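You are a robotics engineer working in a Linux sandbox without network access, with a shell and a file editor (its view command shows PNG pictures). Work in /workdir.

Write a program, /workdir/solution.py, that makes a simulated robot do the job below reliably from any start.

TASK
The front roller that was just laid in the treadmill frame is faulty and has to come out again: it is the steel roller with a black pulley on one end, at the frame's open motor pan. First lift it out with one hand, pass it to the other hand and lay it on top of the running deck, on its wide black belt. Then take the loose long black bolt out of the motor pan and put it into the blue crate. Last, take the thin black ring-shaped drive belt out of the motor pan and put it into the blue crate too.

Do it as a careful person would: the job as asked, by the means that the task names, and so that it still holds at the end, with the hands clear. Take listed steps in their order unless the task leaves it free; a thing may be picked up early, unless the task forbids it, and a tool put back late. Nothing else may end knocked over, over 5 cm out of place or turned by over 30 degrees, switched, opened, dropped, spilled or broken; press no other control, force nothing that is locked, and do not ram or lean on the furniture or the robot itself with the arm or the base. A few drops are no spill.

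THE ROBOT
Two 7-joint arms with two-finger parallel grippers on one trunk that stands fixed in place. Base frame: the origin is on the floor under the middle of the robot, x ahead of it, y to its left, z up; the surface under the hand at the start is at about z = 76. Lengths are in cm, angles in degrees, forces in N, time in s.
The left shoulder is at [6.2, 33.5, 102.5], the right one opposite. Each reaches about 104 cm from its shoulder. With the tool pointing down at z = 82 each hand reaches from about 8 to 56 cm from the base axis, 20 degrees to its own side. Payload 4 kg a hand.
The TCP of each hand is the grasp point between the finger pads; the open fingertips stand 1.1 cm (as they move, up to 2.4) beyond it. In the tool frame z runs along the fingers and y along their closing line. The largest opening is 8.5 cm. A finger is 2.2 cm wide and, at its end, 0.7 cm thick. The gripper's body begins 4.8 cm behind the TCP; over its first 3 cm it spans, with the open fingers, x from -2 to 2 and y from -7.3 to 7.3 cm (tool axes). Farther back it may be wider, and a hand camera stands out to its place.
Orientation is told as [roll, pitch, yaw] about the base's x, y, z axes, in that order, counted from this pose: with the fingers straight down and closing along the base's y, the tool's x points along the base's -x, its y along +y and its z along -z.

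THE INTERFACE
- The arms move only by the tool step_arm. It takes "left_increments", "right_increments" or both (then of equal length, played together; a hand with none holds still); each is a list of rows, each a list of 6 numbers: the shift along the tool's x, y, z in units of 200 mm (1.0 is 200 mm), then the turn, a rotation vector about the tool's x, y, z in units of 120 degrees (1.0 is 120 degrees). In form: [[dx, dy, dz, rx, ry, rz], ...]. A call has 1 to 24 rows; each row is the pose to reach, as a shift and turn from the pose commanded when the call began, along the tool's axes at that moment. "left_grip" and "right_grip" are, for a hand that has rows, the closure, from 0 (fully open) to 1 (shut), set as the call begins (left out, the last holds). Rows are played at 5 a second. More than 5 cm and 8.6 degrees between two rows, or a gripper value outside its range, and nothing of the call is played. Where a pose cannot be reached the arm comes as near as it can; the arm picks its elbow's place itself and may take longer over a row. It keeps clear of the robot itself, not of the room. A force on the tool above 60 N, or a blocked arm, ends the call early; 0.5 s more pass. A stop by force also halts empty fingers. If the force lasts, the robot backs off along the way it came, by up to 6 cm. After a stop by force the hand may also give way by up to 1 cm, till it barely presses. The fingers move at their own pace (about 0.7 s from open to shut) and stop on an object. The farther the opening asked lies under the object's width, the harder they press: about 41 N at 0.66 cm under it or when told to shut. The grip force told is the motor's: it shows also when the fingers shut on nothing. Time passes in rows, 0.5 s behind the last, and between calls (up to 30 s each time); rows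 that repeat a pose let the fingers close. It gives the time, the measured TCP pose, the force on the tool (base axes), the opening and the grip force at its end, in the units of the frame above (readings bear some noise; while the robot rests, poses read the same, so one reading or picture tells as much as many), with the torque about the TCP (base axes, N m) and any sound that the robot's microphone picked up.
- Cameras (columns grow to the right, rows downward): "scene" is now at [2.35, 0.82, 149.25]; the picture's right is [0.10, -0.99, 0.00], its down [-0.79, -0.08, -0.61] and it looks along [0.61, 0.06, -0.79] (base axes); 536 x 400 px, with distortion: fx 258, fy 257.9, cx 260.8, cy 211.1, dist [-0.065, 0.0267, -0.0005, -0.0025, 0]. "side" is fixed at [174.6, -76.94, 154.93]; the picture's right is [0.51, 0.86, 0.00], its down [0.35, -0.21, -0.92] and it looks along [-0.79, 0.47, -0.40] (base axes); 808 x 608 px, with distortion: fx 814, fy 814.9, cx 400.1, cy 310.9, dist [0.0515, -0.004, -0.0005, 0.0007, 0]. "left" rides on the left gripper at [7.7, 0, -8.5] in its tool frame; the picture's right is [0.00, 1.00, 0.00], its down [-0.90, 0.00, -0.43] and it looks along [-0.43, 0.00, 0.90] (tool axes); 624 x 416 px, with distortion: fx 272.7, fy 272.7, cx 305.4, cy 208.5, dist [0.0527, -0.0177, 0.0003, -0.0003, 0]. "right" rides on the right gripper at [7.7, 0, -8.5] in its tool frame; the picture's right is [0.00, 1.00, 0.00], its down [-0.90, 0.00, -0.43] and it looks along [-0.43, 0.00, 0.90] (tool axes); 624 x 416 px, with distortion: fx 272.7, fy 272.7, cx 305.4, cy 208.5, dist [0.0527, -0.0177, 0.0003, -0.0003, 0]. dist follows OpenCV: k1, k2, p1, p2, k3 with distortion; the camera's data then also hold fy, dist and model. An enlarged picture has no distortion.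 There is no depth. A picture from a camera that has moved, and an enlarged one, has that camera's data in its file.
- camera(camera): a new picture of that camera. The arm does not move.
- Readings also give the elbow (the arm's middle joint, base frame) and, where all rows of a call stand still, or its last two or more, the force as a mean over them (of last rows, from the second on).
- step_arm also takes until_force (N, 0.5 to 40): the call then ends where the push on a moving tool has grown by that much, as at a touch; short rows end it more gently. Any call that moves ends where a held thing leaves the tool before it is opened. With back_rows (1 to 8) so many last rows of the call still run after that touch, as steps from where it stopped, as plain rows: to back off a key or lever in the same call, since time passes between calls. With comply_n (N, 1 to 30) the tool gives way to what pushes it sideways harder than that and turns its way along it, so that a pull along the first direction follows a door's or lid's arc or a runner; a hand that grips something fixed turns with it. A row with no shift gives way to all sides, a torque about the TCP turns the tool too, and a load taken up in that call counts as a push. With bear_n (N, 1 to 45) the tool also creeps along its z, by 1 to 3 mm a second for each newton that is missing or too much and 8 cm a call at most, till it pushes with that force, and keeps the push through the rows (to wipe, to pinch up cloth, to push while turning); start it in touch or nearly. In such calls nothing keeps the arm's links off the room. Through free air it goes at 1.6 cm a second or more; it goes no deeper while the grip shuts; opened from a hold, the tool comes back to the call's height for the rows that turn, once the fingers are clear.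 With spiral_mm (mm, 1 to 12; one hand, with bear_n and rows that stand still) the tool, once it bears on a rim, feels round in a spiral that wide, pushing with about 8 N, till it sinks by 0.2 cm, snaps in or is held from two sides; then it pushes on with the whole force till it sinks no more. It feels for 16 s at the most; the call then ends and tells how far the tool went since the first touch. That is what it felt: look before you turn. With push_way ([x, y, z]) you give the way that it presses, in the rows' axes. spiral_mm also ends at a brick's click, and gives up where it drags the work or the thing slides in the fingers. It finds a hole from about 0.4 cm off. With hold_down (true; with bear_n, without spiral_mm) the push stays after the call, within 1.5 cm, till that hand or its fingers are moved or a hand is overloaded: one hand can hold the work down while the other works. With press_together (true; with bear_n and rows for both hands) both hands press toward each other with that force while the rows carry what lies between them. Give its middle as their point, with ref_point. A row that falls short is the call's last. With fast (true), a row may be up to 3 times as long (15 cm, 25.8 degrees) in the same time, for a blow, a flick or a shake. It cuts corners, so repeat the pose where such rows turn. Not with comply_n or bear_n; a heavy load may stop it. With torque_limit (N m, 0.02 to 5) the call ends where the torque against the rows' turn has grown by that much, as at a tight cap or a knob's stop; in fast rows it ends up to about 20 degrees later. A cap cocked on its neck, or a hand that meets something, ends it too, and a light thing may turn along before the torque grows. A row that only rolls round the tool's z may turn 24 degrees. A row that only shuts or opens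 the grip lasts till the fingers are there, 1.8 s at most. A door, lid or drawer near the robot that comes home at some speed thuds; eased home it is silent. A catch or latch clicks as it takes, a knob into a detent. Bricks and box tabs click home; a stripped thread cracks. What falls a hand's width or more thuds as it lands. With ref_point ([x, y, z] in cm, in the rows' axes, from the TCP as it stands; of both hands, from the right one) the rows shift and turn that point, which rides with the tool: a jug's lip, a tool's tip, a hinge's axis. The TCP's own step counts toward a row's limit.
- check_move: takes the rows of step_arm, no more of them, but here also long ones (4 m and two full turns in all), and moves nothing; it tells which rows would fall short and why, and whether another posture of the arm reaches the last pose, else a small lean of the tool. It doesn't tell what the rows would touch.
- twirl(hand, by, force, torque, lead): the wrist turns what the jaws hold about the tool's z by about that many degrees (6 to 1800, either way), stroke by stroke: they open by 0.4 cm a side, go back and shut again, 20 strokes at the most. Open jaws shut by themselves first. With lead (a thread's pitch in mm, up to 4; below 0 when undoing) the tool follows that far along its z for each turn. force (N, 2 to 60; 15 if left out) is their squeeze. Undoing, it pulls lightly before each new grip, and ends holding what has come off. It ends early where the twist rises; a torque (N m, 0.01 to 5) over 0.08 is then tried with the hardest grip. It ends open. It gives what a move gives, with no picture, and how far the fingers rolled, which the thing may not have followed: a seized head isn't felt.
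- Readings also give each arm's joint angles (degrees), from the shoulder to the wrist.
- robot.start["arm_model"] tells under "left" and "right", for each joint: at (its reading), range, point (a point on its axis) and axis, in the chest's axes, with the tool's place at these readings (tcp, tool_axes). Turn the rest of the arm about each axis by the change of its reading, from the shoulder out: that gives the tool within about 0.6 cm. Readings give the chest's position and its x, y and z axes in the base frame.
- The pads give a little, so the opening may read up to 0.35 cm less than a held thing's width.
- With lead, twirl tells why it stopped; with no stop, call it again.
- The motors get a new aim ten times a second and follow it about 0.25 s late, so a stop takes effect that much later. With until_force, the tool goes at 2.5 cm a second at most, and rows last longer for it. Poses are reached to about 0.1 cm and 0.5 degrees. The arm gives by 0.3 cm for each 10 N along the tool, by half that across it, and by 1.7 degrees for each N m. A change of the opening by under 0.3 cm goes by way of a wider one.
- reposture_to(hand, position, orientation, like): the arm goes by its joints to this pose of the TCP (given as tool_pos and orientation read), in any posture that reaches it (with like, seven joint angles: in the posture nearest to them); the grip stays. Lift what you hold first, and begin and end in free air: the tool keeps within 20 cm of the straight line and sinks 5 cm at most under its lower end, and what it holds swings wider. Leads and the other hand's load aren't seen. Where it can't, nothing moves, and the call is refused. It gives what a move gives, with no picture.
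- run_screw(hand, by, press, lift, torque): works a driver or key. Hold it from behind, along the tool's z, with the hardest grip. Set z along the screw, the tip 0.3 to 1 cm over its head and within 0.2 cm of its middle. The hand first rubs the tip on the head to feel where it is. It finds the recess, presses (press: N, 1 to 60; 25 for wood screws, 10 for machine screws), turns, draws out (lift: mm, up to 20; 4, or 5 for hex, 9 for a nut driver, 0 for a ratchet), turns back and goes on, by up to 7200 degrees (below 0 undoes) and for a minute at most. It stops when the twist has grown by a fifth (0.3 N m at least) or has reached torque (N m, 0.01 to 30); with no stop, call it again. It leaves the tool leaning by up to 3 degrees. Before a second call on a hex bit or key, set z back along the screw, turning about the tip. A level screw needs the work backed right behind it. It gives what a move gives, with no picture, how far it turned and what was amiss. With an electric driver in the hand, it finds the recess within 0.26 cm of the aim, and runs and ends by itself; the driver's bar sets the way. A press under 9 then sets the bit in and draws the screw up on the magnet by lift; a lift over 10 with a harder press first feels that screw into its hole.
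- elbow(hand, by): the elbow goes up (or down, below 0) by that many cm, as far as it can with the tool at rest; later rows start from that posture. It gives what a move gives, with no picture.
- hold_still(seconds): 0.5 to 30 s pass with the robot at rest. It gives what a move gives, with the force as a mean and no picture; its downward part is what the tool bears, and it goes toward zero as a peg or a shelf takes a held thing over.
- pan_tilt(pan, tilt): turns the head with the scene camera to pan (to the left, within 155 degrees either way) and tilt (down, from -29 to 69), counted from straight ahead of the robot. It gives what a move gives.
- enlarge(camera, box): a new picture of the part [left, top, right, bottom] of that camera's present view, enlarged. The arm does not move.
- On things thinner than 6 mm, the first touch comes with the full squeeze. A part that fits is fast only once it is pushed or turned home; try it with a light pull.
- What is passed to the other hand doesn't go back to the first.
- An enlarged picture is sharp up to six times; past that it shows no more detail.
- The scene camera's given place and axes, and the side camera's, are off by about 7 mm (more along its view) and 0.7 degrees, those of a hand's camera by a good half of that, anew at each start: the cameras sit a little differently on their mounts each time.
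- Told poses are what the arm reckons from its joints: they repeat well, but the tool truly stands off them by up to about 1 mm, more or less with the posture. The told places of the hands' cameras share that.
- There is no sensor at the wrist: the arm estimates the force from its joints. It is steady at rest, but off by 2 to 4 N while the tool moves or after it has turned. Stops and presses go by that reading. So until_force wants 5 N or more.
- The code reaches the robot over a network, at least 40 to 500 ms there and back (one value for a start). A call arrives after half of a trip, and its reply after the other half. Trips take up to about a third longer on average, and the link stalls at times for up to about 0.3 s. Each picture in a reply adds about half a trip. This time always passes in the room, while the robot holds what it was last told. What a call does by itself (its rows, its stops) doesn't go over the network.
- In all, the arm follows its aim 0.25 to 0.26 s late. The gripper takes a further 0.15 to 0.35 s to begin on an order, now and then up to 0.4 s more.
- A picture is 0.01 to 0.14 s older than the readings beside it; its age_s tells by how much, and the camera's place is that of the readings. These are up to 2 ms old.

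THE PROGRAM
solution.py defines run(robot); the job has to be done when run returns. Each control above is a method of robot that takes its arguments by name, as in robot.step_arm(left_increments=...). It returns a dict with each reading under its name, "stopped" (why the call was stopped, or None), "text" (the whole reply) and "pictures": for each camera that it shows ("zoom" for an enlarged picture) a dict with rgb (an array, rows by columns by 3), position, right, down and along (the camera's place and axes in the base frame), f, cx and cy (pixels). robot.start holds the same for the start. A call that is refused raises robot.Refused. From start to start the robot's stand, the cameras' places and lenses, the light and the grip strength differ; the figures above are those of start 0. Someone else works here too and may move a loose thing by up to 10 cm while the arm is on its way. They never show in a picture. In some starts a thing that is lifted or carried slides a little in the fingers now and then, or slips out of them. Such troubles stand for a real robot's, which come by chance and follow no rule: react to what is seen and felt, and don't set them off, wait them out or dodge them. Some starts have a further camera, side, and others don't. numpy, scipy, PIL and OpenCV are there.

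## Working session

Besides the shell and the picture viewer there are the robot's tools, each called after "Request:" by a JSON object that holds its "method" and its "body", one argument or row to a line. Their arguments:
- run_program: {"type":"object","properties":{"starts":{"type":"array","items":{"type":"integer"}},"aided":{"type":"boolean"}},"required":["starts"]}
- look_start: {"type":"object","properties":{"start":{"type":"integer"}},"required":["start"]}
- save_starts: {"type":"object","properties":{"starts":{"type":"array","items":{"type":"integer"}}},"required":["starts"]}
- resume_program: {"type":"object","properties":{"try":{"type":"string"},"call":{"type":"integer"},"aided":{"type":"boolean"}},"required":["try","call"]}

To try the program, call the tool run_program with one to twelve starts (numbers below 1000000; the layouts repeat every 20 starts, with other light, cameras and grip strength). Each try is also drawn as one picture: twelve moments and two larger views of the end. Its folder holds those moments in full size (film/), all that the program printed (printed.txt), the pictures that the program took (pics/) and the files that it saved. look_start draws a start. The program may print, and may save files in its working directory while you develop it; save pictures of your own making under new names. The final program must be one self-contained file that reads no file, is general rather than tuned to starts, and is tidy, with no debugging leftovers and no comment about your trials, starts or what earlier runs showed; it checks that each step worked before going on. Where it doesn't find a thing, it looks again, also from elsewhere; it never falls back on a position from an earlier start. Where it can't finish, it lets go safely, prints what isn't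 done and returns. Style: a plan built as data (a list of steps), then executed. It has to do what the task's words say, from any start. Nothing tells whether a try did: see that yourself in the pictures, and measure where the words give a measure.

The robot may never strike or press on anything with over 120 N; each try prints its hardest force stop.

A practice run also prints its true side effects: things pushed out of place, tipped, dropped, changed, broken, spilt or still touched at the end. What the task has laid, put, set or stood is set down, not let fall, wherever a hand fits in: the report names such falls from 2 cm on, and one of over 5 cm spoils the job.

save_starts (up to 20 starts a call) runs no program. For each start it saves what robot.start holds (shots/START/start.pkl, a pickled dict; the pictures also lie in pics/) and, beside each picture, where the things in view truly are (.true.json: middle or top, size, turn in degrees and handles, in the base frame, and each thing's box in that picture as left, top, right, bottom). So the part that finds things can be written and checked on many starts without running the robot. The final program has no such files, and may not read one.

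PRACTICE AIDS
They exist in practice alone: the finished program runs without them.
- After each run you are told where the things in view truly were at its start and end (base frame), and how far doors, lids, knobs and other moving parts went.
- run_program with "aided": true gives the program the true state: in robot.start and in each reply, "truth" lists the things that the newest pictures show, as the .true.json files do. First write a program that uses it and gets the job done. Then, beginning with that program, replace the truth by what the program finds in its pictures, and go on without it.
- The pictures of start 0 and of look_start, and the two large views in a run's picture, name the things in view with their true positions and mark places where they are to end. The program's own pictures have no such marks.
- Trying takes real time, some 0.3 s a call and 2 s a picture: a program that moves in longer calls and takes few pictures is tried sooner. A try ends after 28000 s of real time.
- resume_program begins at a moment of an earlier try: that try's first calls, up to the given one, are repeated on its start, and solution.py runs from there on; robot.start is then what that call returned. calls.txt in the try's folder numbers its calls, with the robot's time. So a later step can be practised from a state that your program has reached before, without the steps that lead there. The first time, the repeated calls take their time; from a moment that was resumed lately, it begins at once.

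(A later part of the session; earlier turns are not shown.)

View /workdir/dev/m_scene.png

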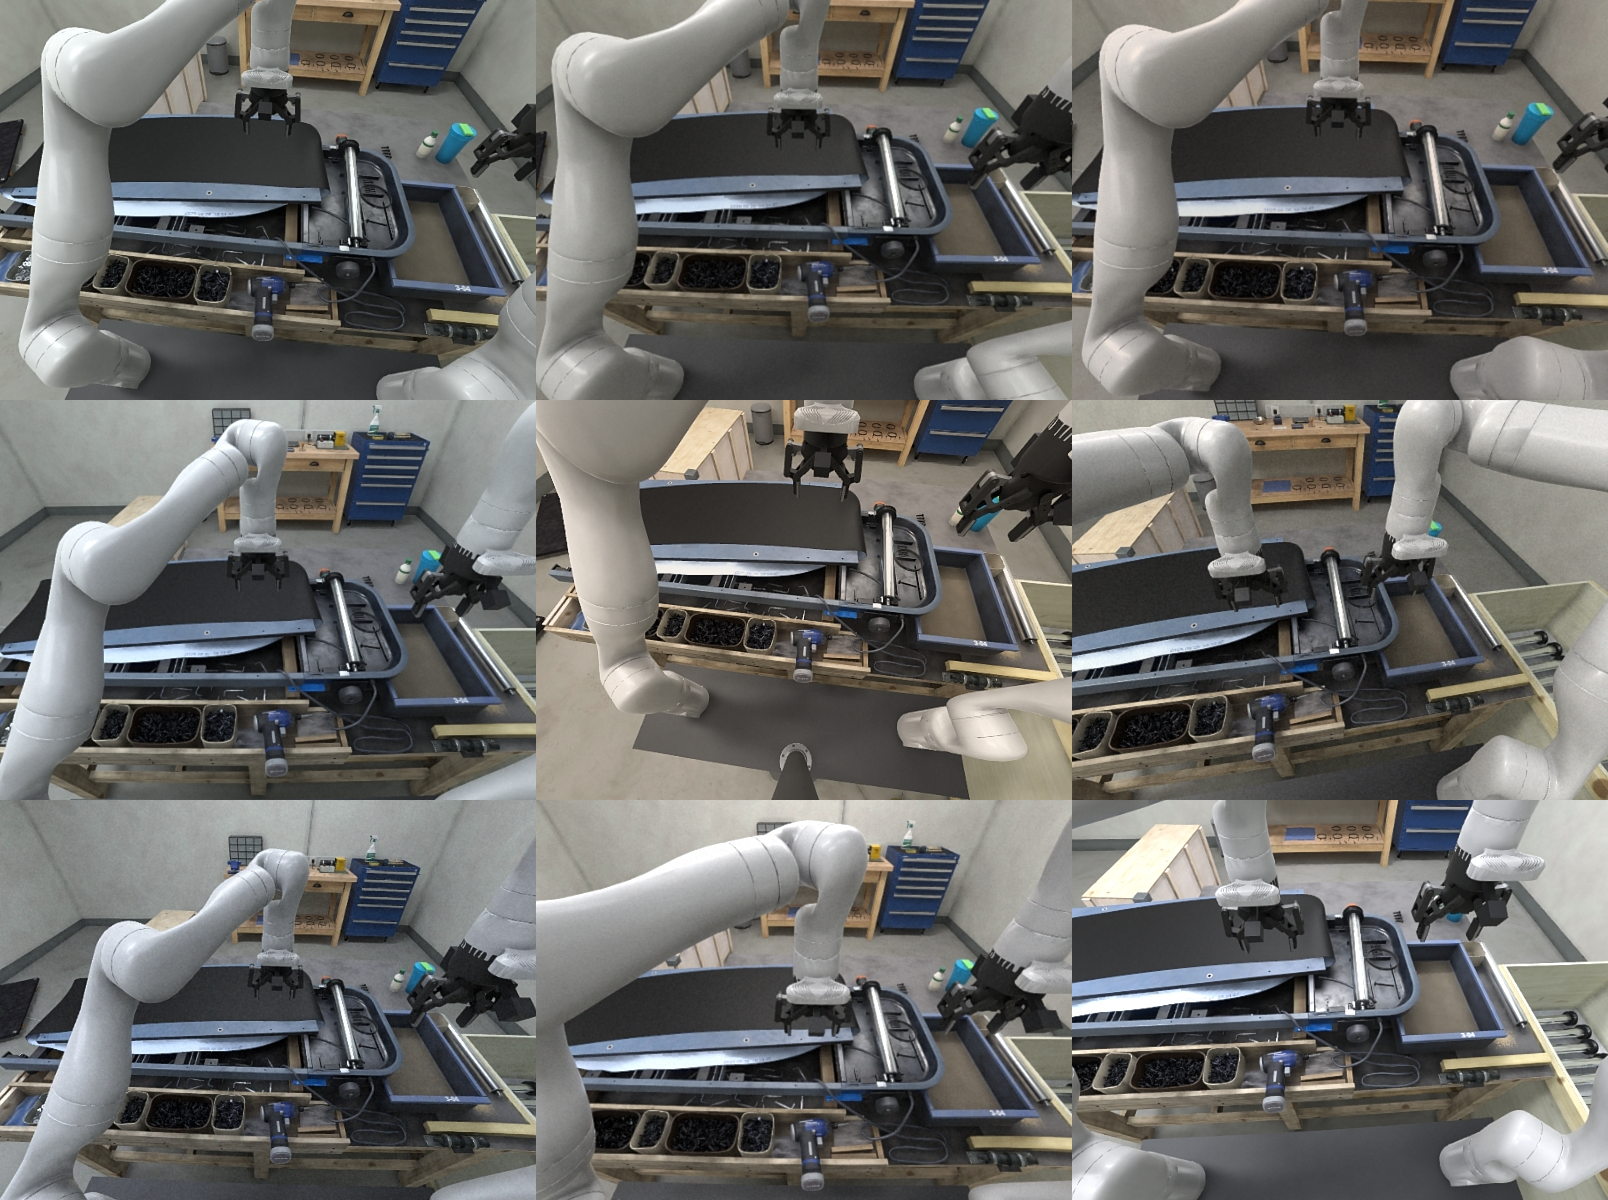

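View /workdir/dev/m_right.png

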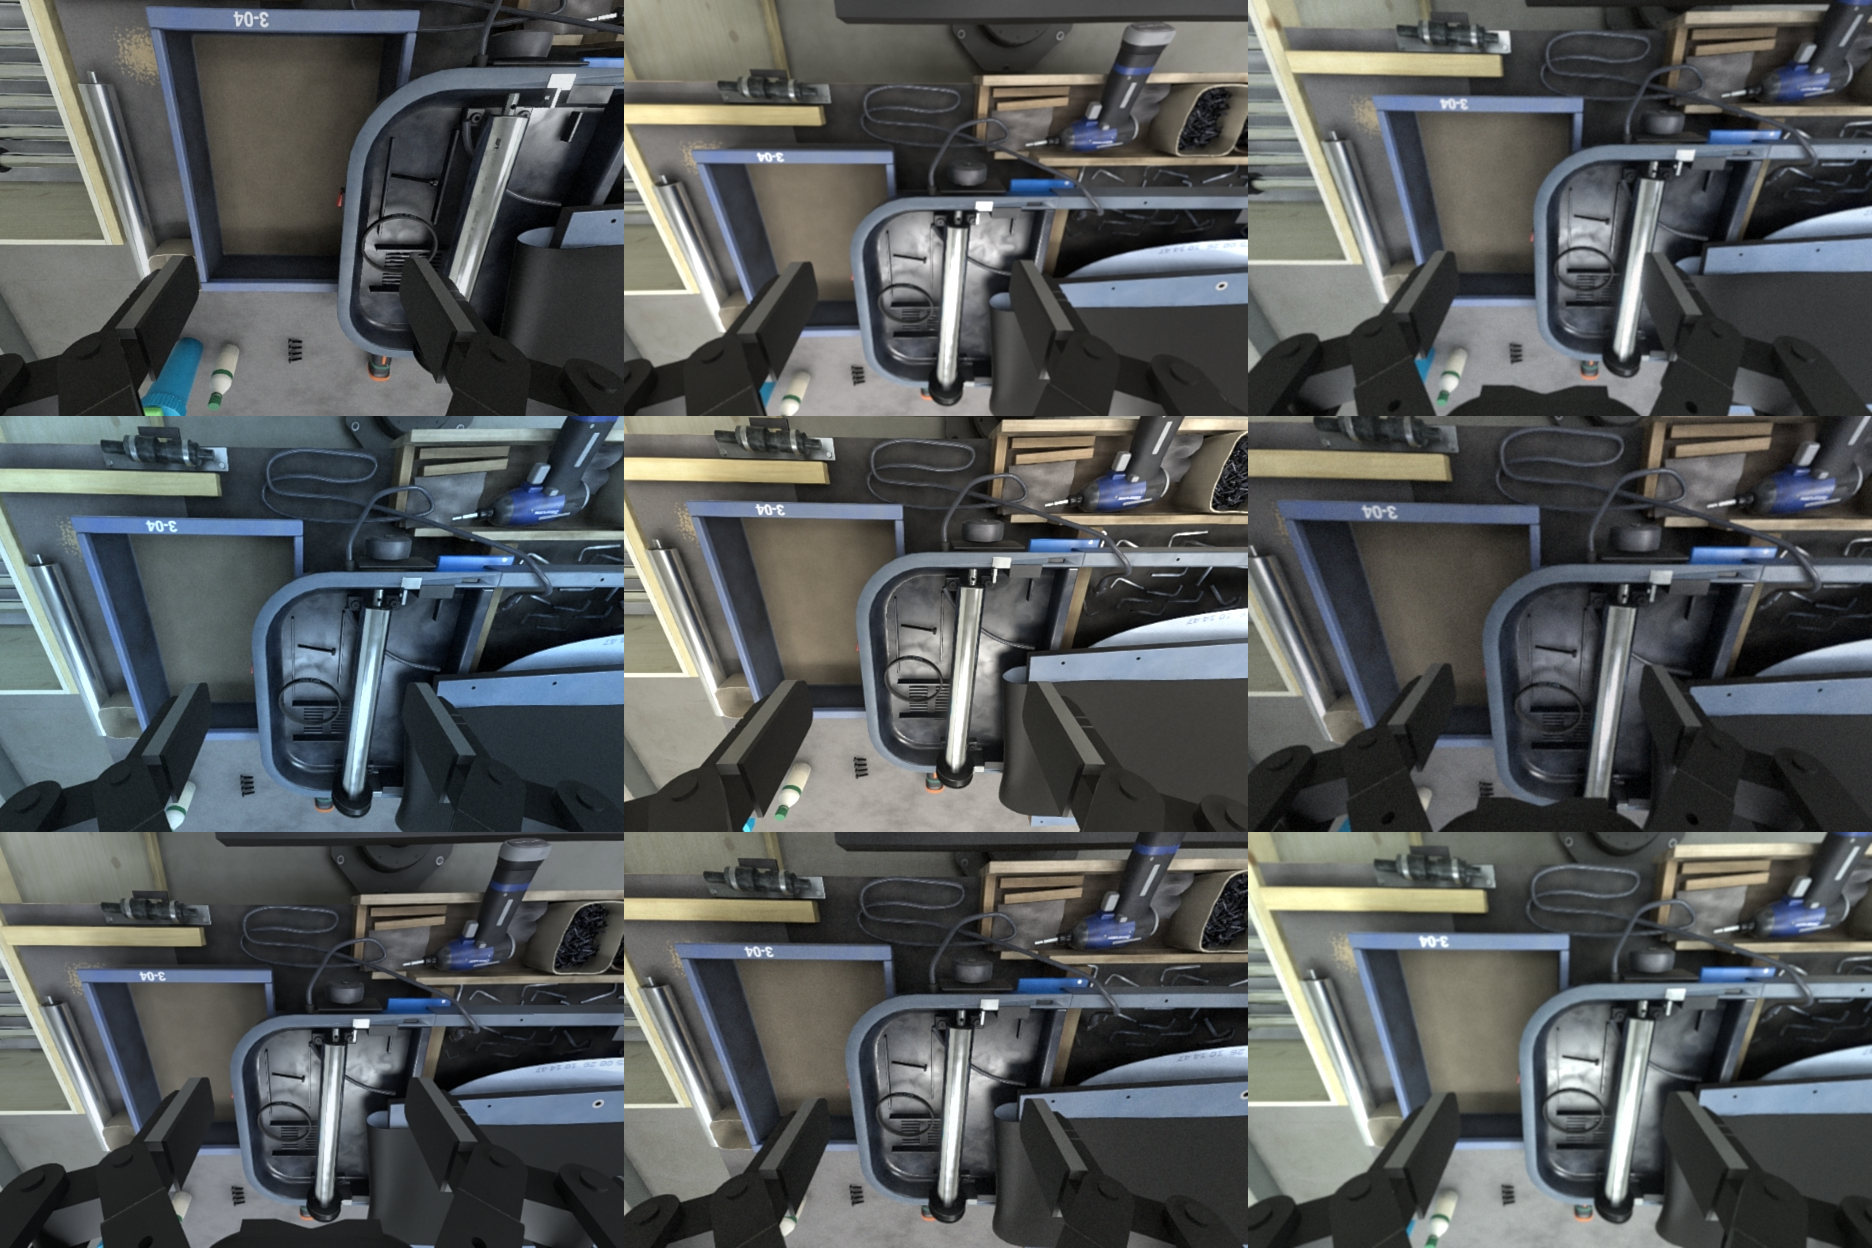

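View /workdir/dev/z.png

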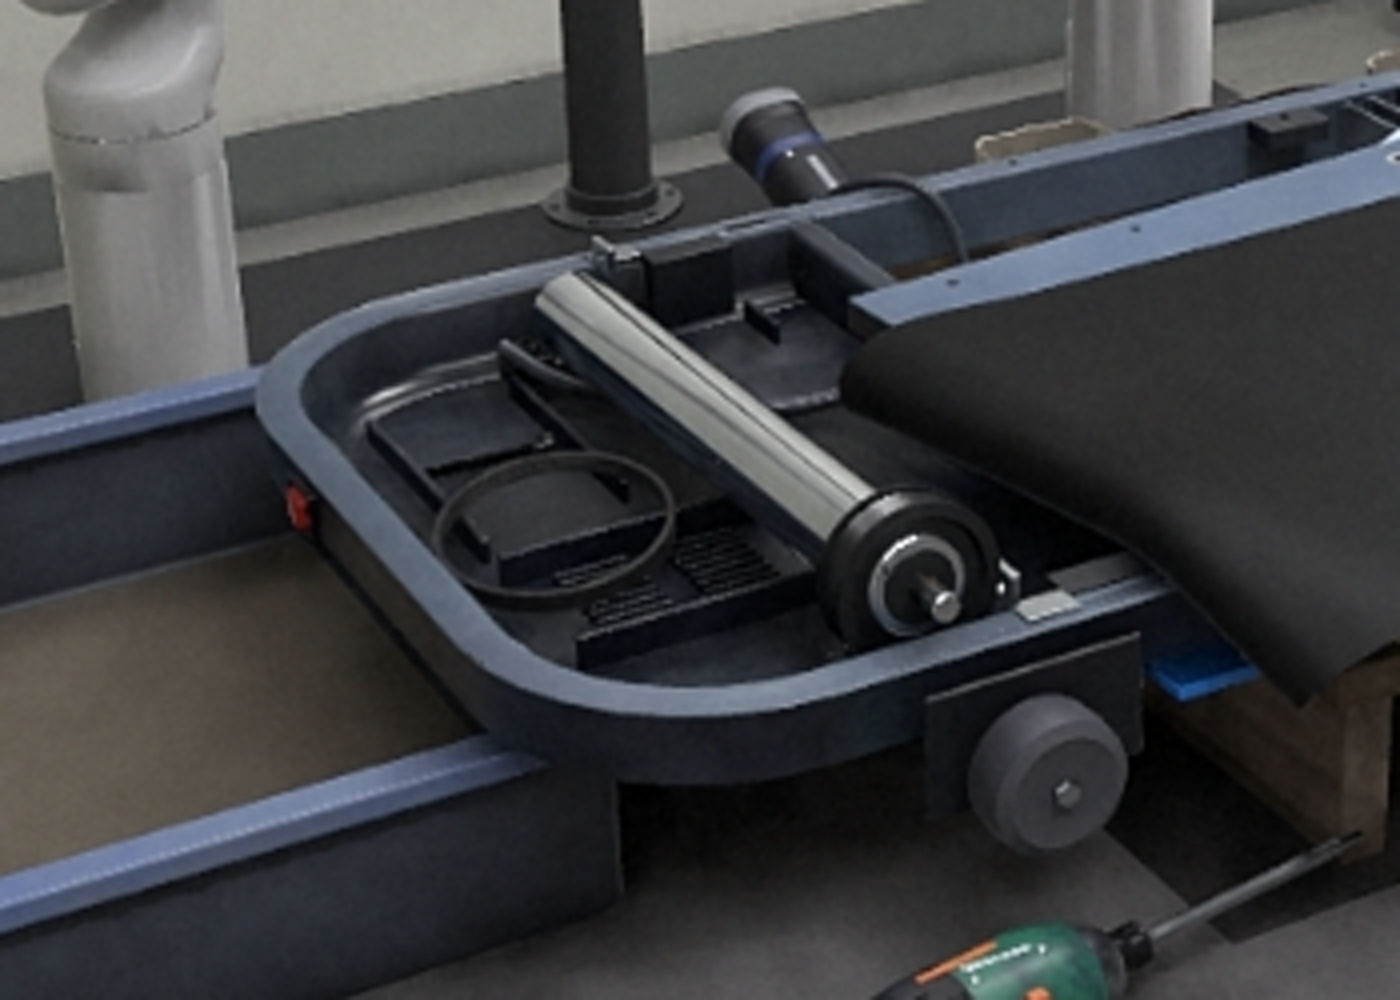

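```bash
cd /workdir; cat > dev/lib0.py <<'E'
import numpy as np, cv2, pickle
from scipy.spatial.transform import Rotation as Rot
DOWN = np.diag([-1.0, 1.0, -1.0])
def ori(r=0,p=0,y=0): return Rot.from_euler('xyz',[r,p,y],degrees=True).as_matrix() @ DOWN
class Bot:
    def __init__(s, robot):
        s.r=robot; s.last=robot.start
        s.cmd={h:s.pose(h) for h in('left','right')}
        s.n=0
    def pose(s,h): return np.array(s.last[h+'_tool_pos'],float), ori(*s.last[h+'_orientation'])
    def show(s,tag=''):
        L=s.last
        print(tag,'t',L['t'],'stopped',L['stopped'])
        for h in('left','right'):
            print('   ',h,L[h+'_tool_pos'],L[h+'_orientation'],'F',L[h+'_contact_force'],'T',L[h+'_wrist_torque'],'gap',L[h+'_finger_gap'],L[h+'_grasp_force'],'q',L[h+'_joint angles'],'el',L[h+'_elbow'])
    def move(s,goals,step=3.0,turn=7.0,grip={},tag='',**kw):
        n=1
        for h,(p,R) in goals.items():
            p0,R0=s.cmd[h]
            n=max(n,int(np.ceil(np.linalg.norm(np.array(p)-p0)/step)),int(np.ceil(np.degrees(Rot.from_matrix(R0.T@R).magnitude())/turn)))
        path={}
        for h,(p,R) in goals.items():
            p0,R0=s.cmd[h]; rv=Rot.from_matrix(R0.T@R).as_rotvec()
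            path[h]=[(p0+(np.array(p)-p0)*k/n,R0@Rot.from_rotvec(rv*k/n).as_matrix()) for k in range(1,n+1)]
        for a in range(0,n,24):
            args=dict(kw)
            for h in goals:
                p0,R0=s.cmd[h]
                args[h+'_increments']=[[float(v) for v in np.r_[R0.T@(p-p0)/20,np.degrees(Rot.from_matrix(R0.T@R).as_rotvec())/120]] for p,R in path[h][a:a+24]]
                if h in grip: args[h+'_grip']=grip[h]
            s.last=s.r.step_arm(**args)
            for h in goals: s.cmd[h]=s.pose(h) if s.last['stopped'] else path[h][a:a+24][-1]
            if s.last['stopped']: break
        s.show(tag)
        extra=[l for l in s.last['text'].split('\n') if not l.startswith(('left_','right_','t:','chest','head'))]
        if extra: print('    TEXT',extra)
        return s.last
    def grip(s,h,g,tag='grip'):
        return s.move({h:s.cmd[h]},grip={h:g},tag=tag)
    def snap(s,c,name,box=None):
        r=s.r.camera(camera=c) if box is None else s.r.enlarge(camera=c,box=box)
        pic=list(r['pictures'].values())[0]
        pickle.dump(dict(pic=pic,truth=r.get('truth'),last={k:v for k,v in s.last.items() if k!='pictures'}),open(name+'.pkl','wb'))
        s.truth={t['name']:t for t in (r.get('truth') or [])} if isinstance(r.get('truth'),list) else r.get('truth')
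        return pic
E
cat dev/lib0.py > solution.py; cat >> solution.py <<'E'
def run(robot):
    b=Bot(robot)
    print(type(robot.start.get('truth')), str(robot.start.get('truth'))[:300])
    r=b.move({'right':([52,-25,112],ori()),'left':([55,30,115],ori())})
    print(r['text'], list(r), list(r['pictures']))
    b.snap('right','a'); b.snap('left','b'); b.snap('scene','c')
    r=robot.camera(camera='right'); print(r['text'],list(r))
    b.move({'right':([50,-23,103],ori(0,45,0))})
    b.snap('right','d')
    b.move({'right':([55,-30,102],ori(0,25,0))})
    b.snap('right','e')
    b.snap('side','f',[240,270,360,360])
    b.snap('side','g',[330,330,450,420])
    b.move({'right':([70,-23,103],ori(0,0,0))})
    b.snap('right','h')
    b.snap('side','i',[350,150,808,450])
E
```

```text
(no output)
```

Request:
{"method": "run_program", "body": {
  "starts": [0],
  "aided": true
}}

```text
start 0: the program ran to its end; ended at 11 s after 14 calls; force stops 0; side effects: none; picture: runs/002_start0/film.png
truly, at the start (base frame, cm): front roller middle [58.4, -22.7, 90.9], turned -92.0 degrees; running deck middle [68.3, 35.0, 91.2], turned -85.0 degrees; roller bolt middle [48.5, -30.1, 87.3], turned 0.0 degrees; blue parts crate middle [49.8, -47.2, 80.9], turned -90.0 degrees; drive belt middle [58.3, -31.0, 88.5], turned -90.0 degrees; red mains switch middle [50.9, -39.9, 88.7], turned to -12.0 degrees (shut -12.0, open 12.0); treadmill base frame middle [57.2, 23.5, 87.9], turned -90.0 degrees; motor pan screw middle [40.6, -24.8, 88.0], turned -90.0 degrees; loose motor cable middle [47.7, -19.4, 87.7]; treadmill plug middle [44.0, 2.9, 79.4], turned -145.0 degrees; motor pan screw middle [40.4, -19.5, 88.0], turned -90.0 degrees; black hex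 key middle [48.2, 3.8, 76.2], turned 28.0 degrees; black hex key middle [48.3, 12.6, 76.2], turned -96.0 degrees; black hex key middle [44.7, 9.9, 76.2], turned -112.0 degrees; black hex key middle [49.3, 15.6, 76.2], turned 82.0 degrees; running belt middle [65.0, 35.0, 91.1], its own corners [[44.1, 83.4, 91.6], [56.1, -15.3, 89.2], [87.9, -12.9, 89.2], [76.1, 87.5, 91.8]], 100% lying open
truly, at the end (base frame, cm): front roller middle [58.4, -22.7, 90.9], turned -92.0 degrees; running deck middle [68.3, 35.0, 91.2], turned -85.0 degrees; roller bolt middle [48.5, -30.1, 87.3], turned 0.0 degrees; blue parts crate middle [49.8, -47.2, 80.9], turned -90.0 degrees; drive belt middle [58.3, -31.0, 88.5], turned -90.0 degrees; motor pan screw middle [74.4, -24.8, 88.0], turned -90.0 degrees; running belt middle [65.0, 35.0, 91.1], its own corners [[44.1, 83.4, 91.6], [56.1, -15.3, 89.2], [87.9, -12.9, 89.2], [76.1, 87.5, 91.8]], 100% lying open; motor pan screw middle [74.6, -19.5, 88.0], turned -90.0 degrees; treadmill base frame middle [57.2, 23.5, 87.9], turned -90.0 degrees; far transport wheel middle [81.7, -20.5, 85.3], turned to 0.0 degrees (shut 0.0, open 360.0); loose motor cable middle [47.7, -19.4, 87.7]; red mains switch middle [50.9, -39.9, 88.7], turned to -12.0 degrees (shut -12.0, open 12.0); green cordless driver bit middle [84.7, -16.1, 78.7], turned to -0.0 degrees (shut 0.0, open 360.0); black hex key middle [48.4, 29.5, 76.2], turned 103.0 degrees; green cordless driver direction switch middle [88.6, -25.3, 79.0], slid to 0.4 (shut -0.4, open 0.4); green cordless driver middle [90.7, -25.6, 78.5], turned 90.0 degrees
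truly, parts that move: red mains switch turns from -12 (shut) to 12 (open) degrees: -12 at the start, -12 to -12 on the way, -12 at the end; near transport wheel turns from 0 (shut) to 360 (open) degrees: 0 at the start, 0 to 0 on the way, 0 at the end; far transport wheel turns from 0 (shut) to 360 (open) degrees: 0 at the start, 0 to 0 on the way, 0 at the end; blue cordless driver bit turns from 0 (shut) to 360 (open) degrees: -0 at the start, -0 to -0 on the way, -0 at the end; green cordless driver bit turns from 0 (shut) to 360 (open) degrees: -0 at the start, -0 to -0 on the way, -0 at the end; green cordless driver direction switch slides from -4 (shut) to 4 (open) mm: 4 at the start, 4 to 4 on the way, 4 at the end
8, -0.37, 0.24]
right_finger_gap: 8.51
right_grasp_force: 0.1
right_joint angles: [43.0, 27.4, 58.7, 67.8, -23.1, 96.5, -170.2]
right_elbow: [21.1, -20.1, 139.59]
left joints allow a turn about the tool's z of: [0.0, -360.0]
right joints allow a turn about the tool's z of: [30.0, -360.0]
chest position: [0.01, 0.01, 102.48]
chest axes: [[1.0, 0.0, 0.0], [0.0, 1.0, 0.0], [0.0, 0.0, 1.0]]
head pan, tilt: [5.9, 52.3] ['stopped', 'text', 't', 'left_tool_pos', 'left_orientation', 'left_contact_force', 'left_wrist_torque', 'left_finger_gap', 'left_grasp_force', 'left_joint angles', 'left_elbow', 'right_tool_pos', 'right_orientation', 'right_contact_force', 'right_wrist_torque', 'right_finger_gap', 'right_grasp_force', 'right_joint angles', 'right_elbow', "left joints allow a turn about the tool's z of", "right joints allow a turn about the tool's z of", 'chest position', 'chest axes', 'head pan, tilt', 'truth', 'pictures'] []
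taken ['stopped', 'text', 'taken', 'truth', 'pictures']
 t 5.7 stopped None
    left [54.96, 29.98, 115.01] [0.0, 0.0, 0.0] F [0.9, 0.3, 2.6] T [-0.13, 0.19, -0.09] gap 8.51 0.1 q [-2.7, 26.1, -11.7, 54.1, 5.2, 100.2, 173.0] el [24.29, 34.4, 140.28]
    right [50.76, -23.97, 106.84] [0.0, 24.4, 0.2] F [0.3, 0.7, 0.0] T [-0.01, -0.18, 0.28] gap 8.51 0.1 q [23.6, 41.7, 36.7, 51.2, -21.4, 117.3, -175.1] el [32.22, -22.28, 133.6]
    TEXT ['right hand out of reach, approached as far as the arm can: row 5 (row 5: joint 6, 7 at its end (1 is at the shoulder); short by 1.4 cm and 8.0 degrees)', "right joints allow a turn about the tool's z of: [0.0, -360.0]"]
 t 7.3 stopped None
    left [54.97, 29.98, 114.99] [0.0, 0.0, 0.0] F [0.7, -0.2, 3.4] T [-0.11, 0.12, -0.02] gap 8.51 0.1 q [-2.7, 26.1, -11.7, 54.1, 5.2, 100.3, 173.0] el [24.39, 34.41, 140.3]
    right [55.88, -30.91, 107.74] [0.1, 4.7, 0.0] F [-0.9, 1.0, -2.0] T [-0.09, -0.07, 0.16] gap 8.51 0.0 q [22.1, 32.6, 39.8, 61.7, -19.2, 96.6, -167.7] el [27.58, -25.0, 137.69]
    TEXT ["right joints allow a turn about the tool's z of: [10.0, -360.0]"]
 t 10.4 stopped None
    left [54.95, 29.98, 115.01] [0.0, 0.0, 0.0] F [0.9, -0.1, 3.5] T [-0.1, 0.02, 0.02] gap 8.51 0.2 q [-2.6, 26.1, -11.7, 54.1, 5.2, 100.2, 173.0] el [24.3, 34.41, 140.3]
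    right [69.46, -23.94, 113.83] [-0.1, -20.4, -0.2] F [-2.1, -0.3, -2.0] T [-0.1, -0.48, 0.03] gap 8.51 0.1 q [28.2, 34.9, 43.4, 50.4, -25.2, 81.3, -175.7] el [27.89, -22.1, 136.69]
    TEXT ["right joints allow a turn about the tool's z of: [0.0, -360.0]"]
```

```bash
cd /workdir; ls -R runs/002_start0; cat runs/002_start0/calls.txt | cut -c1-200; head -c 1500 runs/002_start0/printed.txt
```

```text
runs/002_start0:
a.pkl
b.pkl
c.pkl
calls.txt
d.pkl
e.pkl
f.pkl
film
film.png
g.pkl
h.pkl
i.pkl
pics
printed.txt
solution.py

runs/002_start0/film:
00_0s.png
01_0s.png
02_3s.png
03_3s.png
04_3s.png
05_3s.png
06_8s.png
07_8s.png
08_8s.png
09_8s.png
10_11s.png
11_11s.png

runs/002_start0/pics:
000_left.json
000_left.png
000_right.json
000_right.png
000_scene.json
000_scene.png
000_side.json
000_side.png
002_right.json
002_right.png
003_left.json
003_left.png
004_scene.json
004_scene.png
005_right.json
005_right.png
007_right.json
007_right.png
009_right.json
009_right.png
010_zoom.json
010_zoom.png
011_zoom.json
011_zoom.png
014_right.json
014_right.png
015_zoom.json
015_zoom.png
1 2.5 s step_arm
2 2.7 s camera
3 3.0 s camera
4 3.3 s camera
5 3.8 s camera
6 5.7 s step_arm
7 5.9 s camera
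8 7.3 s step_arm
9 7.5 s camera
10 7.9 s enlarge
11 8.4 s enlarge
12 10.4 s step_arm
13 10.7 s camera
14 11.0 s enlarge
<class 'list'> [{'name': 'front roller', 'centre': [58.4, -22.7, 90.9], 'size': [7.2, 41.2, 7.2], 'yaw': -92.0, 'tilt': 5, 'foot_top_z': [85.8, 96.1]}, {'name': 'running deck', 'centre': [68.3, 35.0, 91.2], 'size': [92.0, 43.0, 2.2], 'yaw': -85.0, 'tilt': 0, 'foot_top_z': [90.0, 92.3]}, {'name': 'roller bolt', 'ce
 t 2.5 stopped None
    left [54.93, 30.02, 115.04] [-0.2, 0.0, 0.0] F [0.9, -1.0, 3.0] T [0.11, 0.09, -0.03] gap 8.51 0.0 q [-2.8, 26.0, -11.7, 54.1, 5.0, 100.2, 173.2] el [24.29, 34.51, 140.29]
    right [51.98, -24.94, 111.99] [-0.2, 0.0, 0.0] F [-2.1, 0.3, -0.1] T [-0.08, -0.37, 0.24] gap 8.51 0.1 q [43.0, 27.4, 58.7, 67.8, -23.1, 96.5, -170.2] el [21.1, -20.1, 139.59]
    TEXT ["left joints allow a turn about the tool's z of: [0.0, -360.0]", "right joints allow a turn about the tool's z of: [30.0, -360.0]"]
t: 2.5
left_tool_pos: [54.93, 30.02, 115.04]
left_orientation: [-0.2, 0.0, 0.0]
left_contact_force: [0.9, -1.0, 3.0]
left_wrist_torque: [0.11, 0.09, -0.03]
left_finger_gap: 8.51
left_grasp_force: 0.0
left_joint angles: [-2.8, 26.0, -11.7, 54.1, 5.0, 100.2, 173.2]
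left_elbow: [24.29, 34.51, 140.29]
right_tool_pos: [51.98, -24.94, 111.99]
right_orientation: [-0.2, 0.0, 0.0]
right_contact_force: [-2.1, 0.3, -0.1]
right_wrist_torque: [-0.08, -0.37, 0.24]
right_finger_gap: 8.51
right_grasp_force: 0.1
right_joint angles: [43.0, 27.4, 58.7, 67.8, -23.1, 96.5, -170.2]
right_elbow: [21.1, -20.1, 139.59]
left joints allow a turn about the tool's z of: [0.0, -360.0]
ri
```

```bash
cd /workdir; cat > dev/mont.py <<'E'
import sys,cv2,numpy as np
out=sys.argv[1]; cols=int(sys.argv[2]); w=int(sys.argv[3]); fs=sys.argv[4:]
ims=[]
for f in fs:
    im=cv2.imread(f); im=cv2.resize(im,(w,int(im.shape[0]*w/im.shape[1])),interpolation=cv2.INTER_CUBIC if w>im.shape[1] else cv2.INTER_AREA)
    cv2.putText(im,'/'.join(f.split('/')[-3:]).replace('pics/','')[-34:],(4,14),0,0.45,(0,255,255),1); ims.append(im)
h=max(i.shape[0] for i in ims)
ims=[np.pad(i,((0,h-i.shape[0]),(0,0),(0,0))) for i in ims]
while len(ims)%cols: ims.append(ims[0]*0)
cv2.imwrite(out,np.vstack([np.hstack(ims[i:i+cols]) for i in range(0,len(ims),cols)]))
E
P=runs/002_start0/pics; python3 dev/mont.py dev/z.png 2 900 $P/007_right.png $P/009_right.png $P/010_zoom.png $P/003_left.png $P/011_zoom.png $P/015_zoom.png; cat $P/010_zoom.json; python3 -c "
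import cv2; print(cv2.imread('$P/010_zoom.png').shape,cv2.imread('$P/015_zoom.png').shape)"
```

```text
{"position": [174.6, -76.94, 154.93], "right": [0.5089, 0.8608, 0.0], "down": [0.3472, -0.2053, -0.9151], "along": [-0.7877, 0.4657, -0.4033], "f": 5491.8, "cx": 1078.1, "cy": 276.8, "age_s": 0.048}(609, 808, 3) (609, 808, 3)
```

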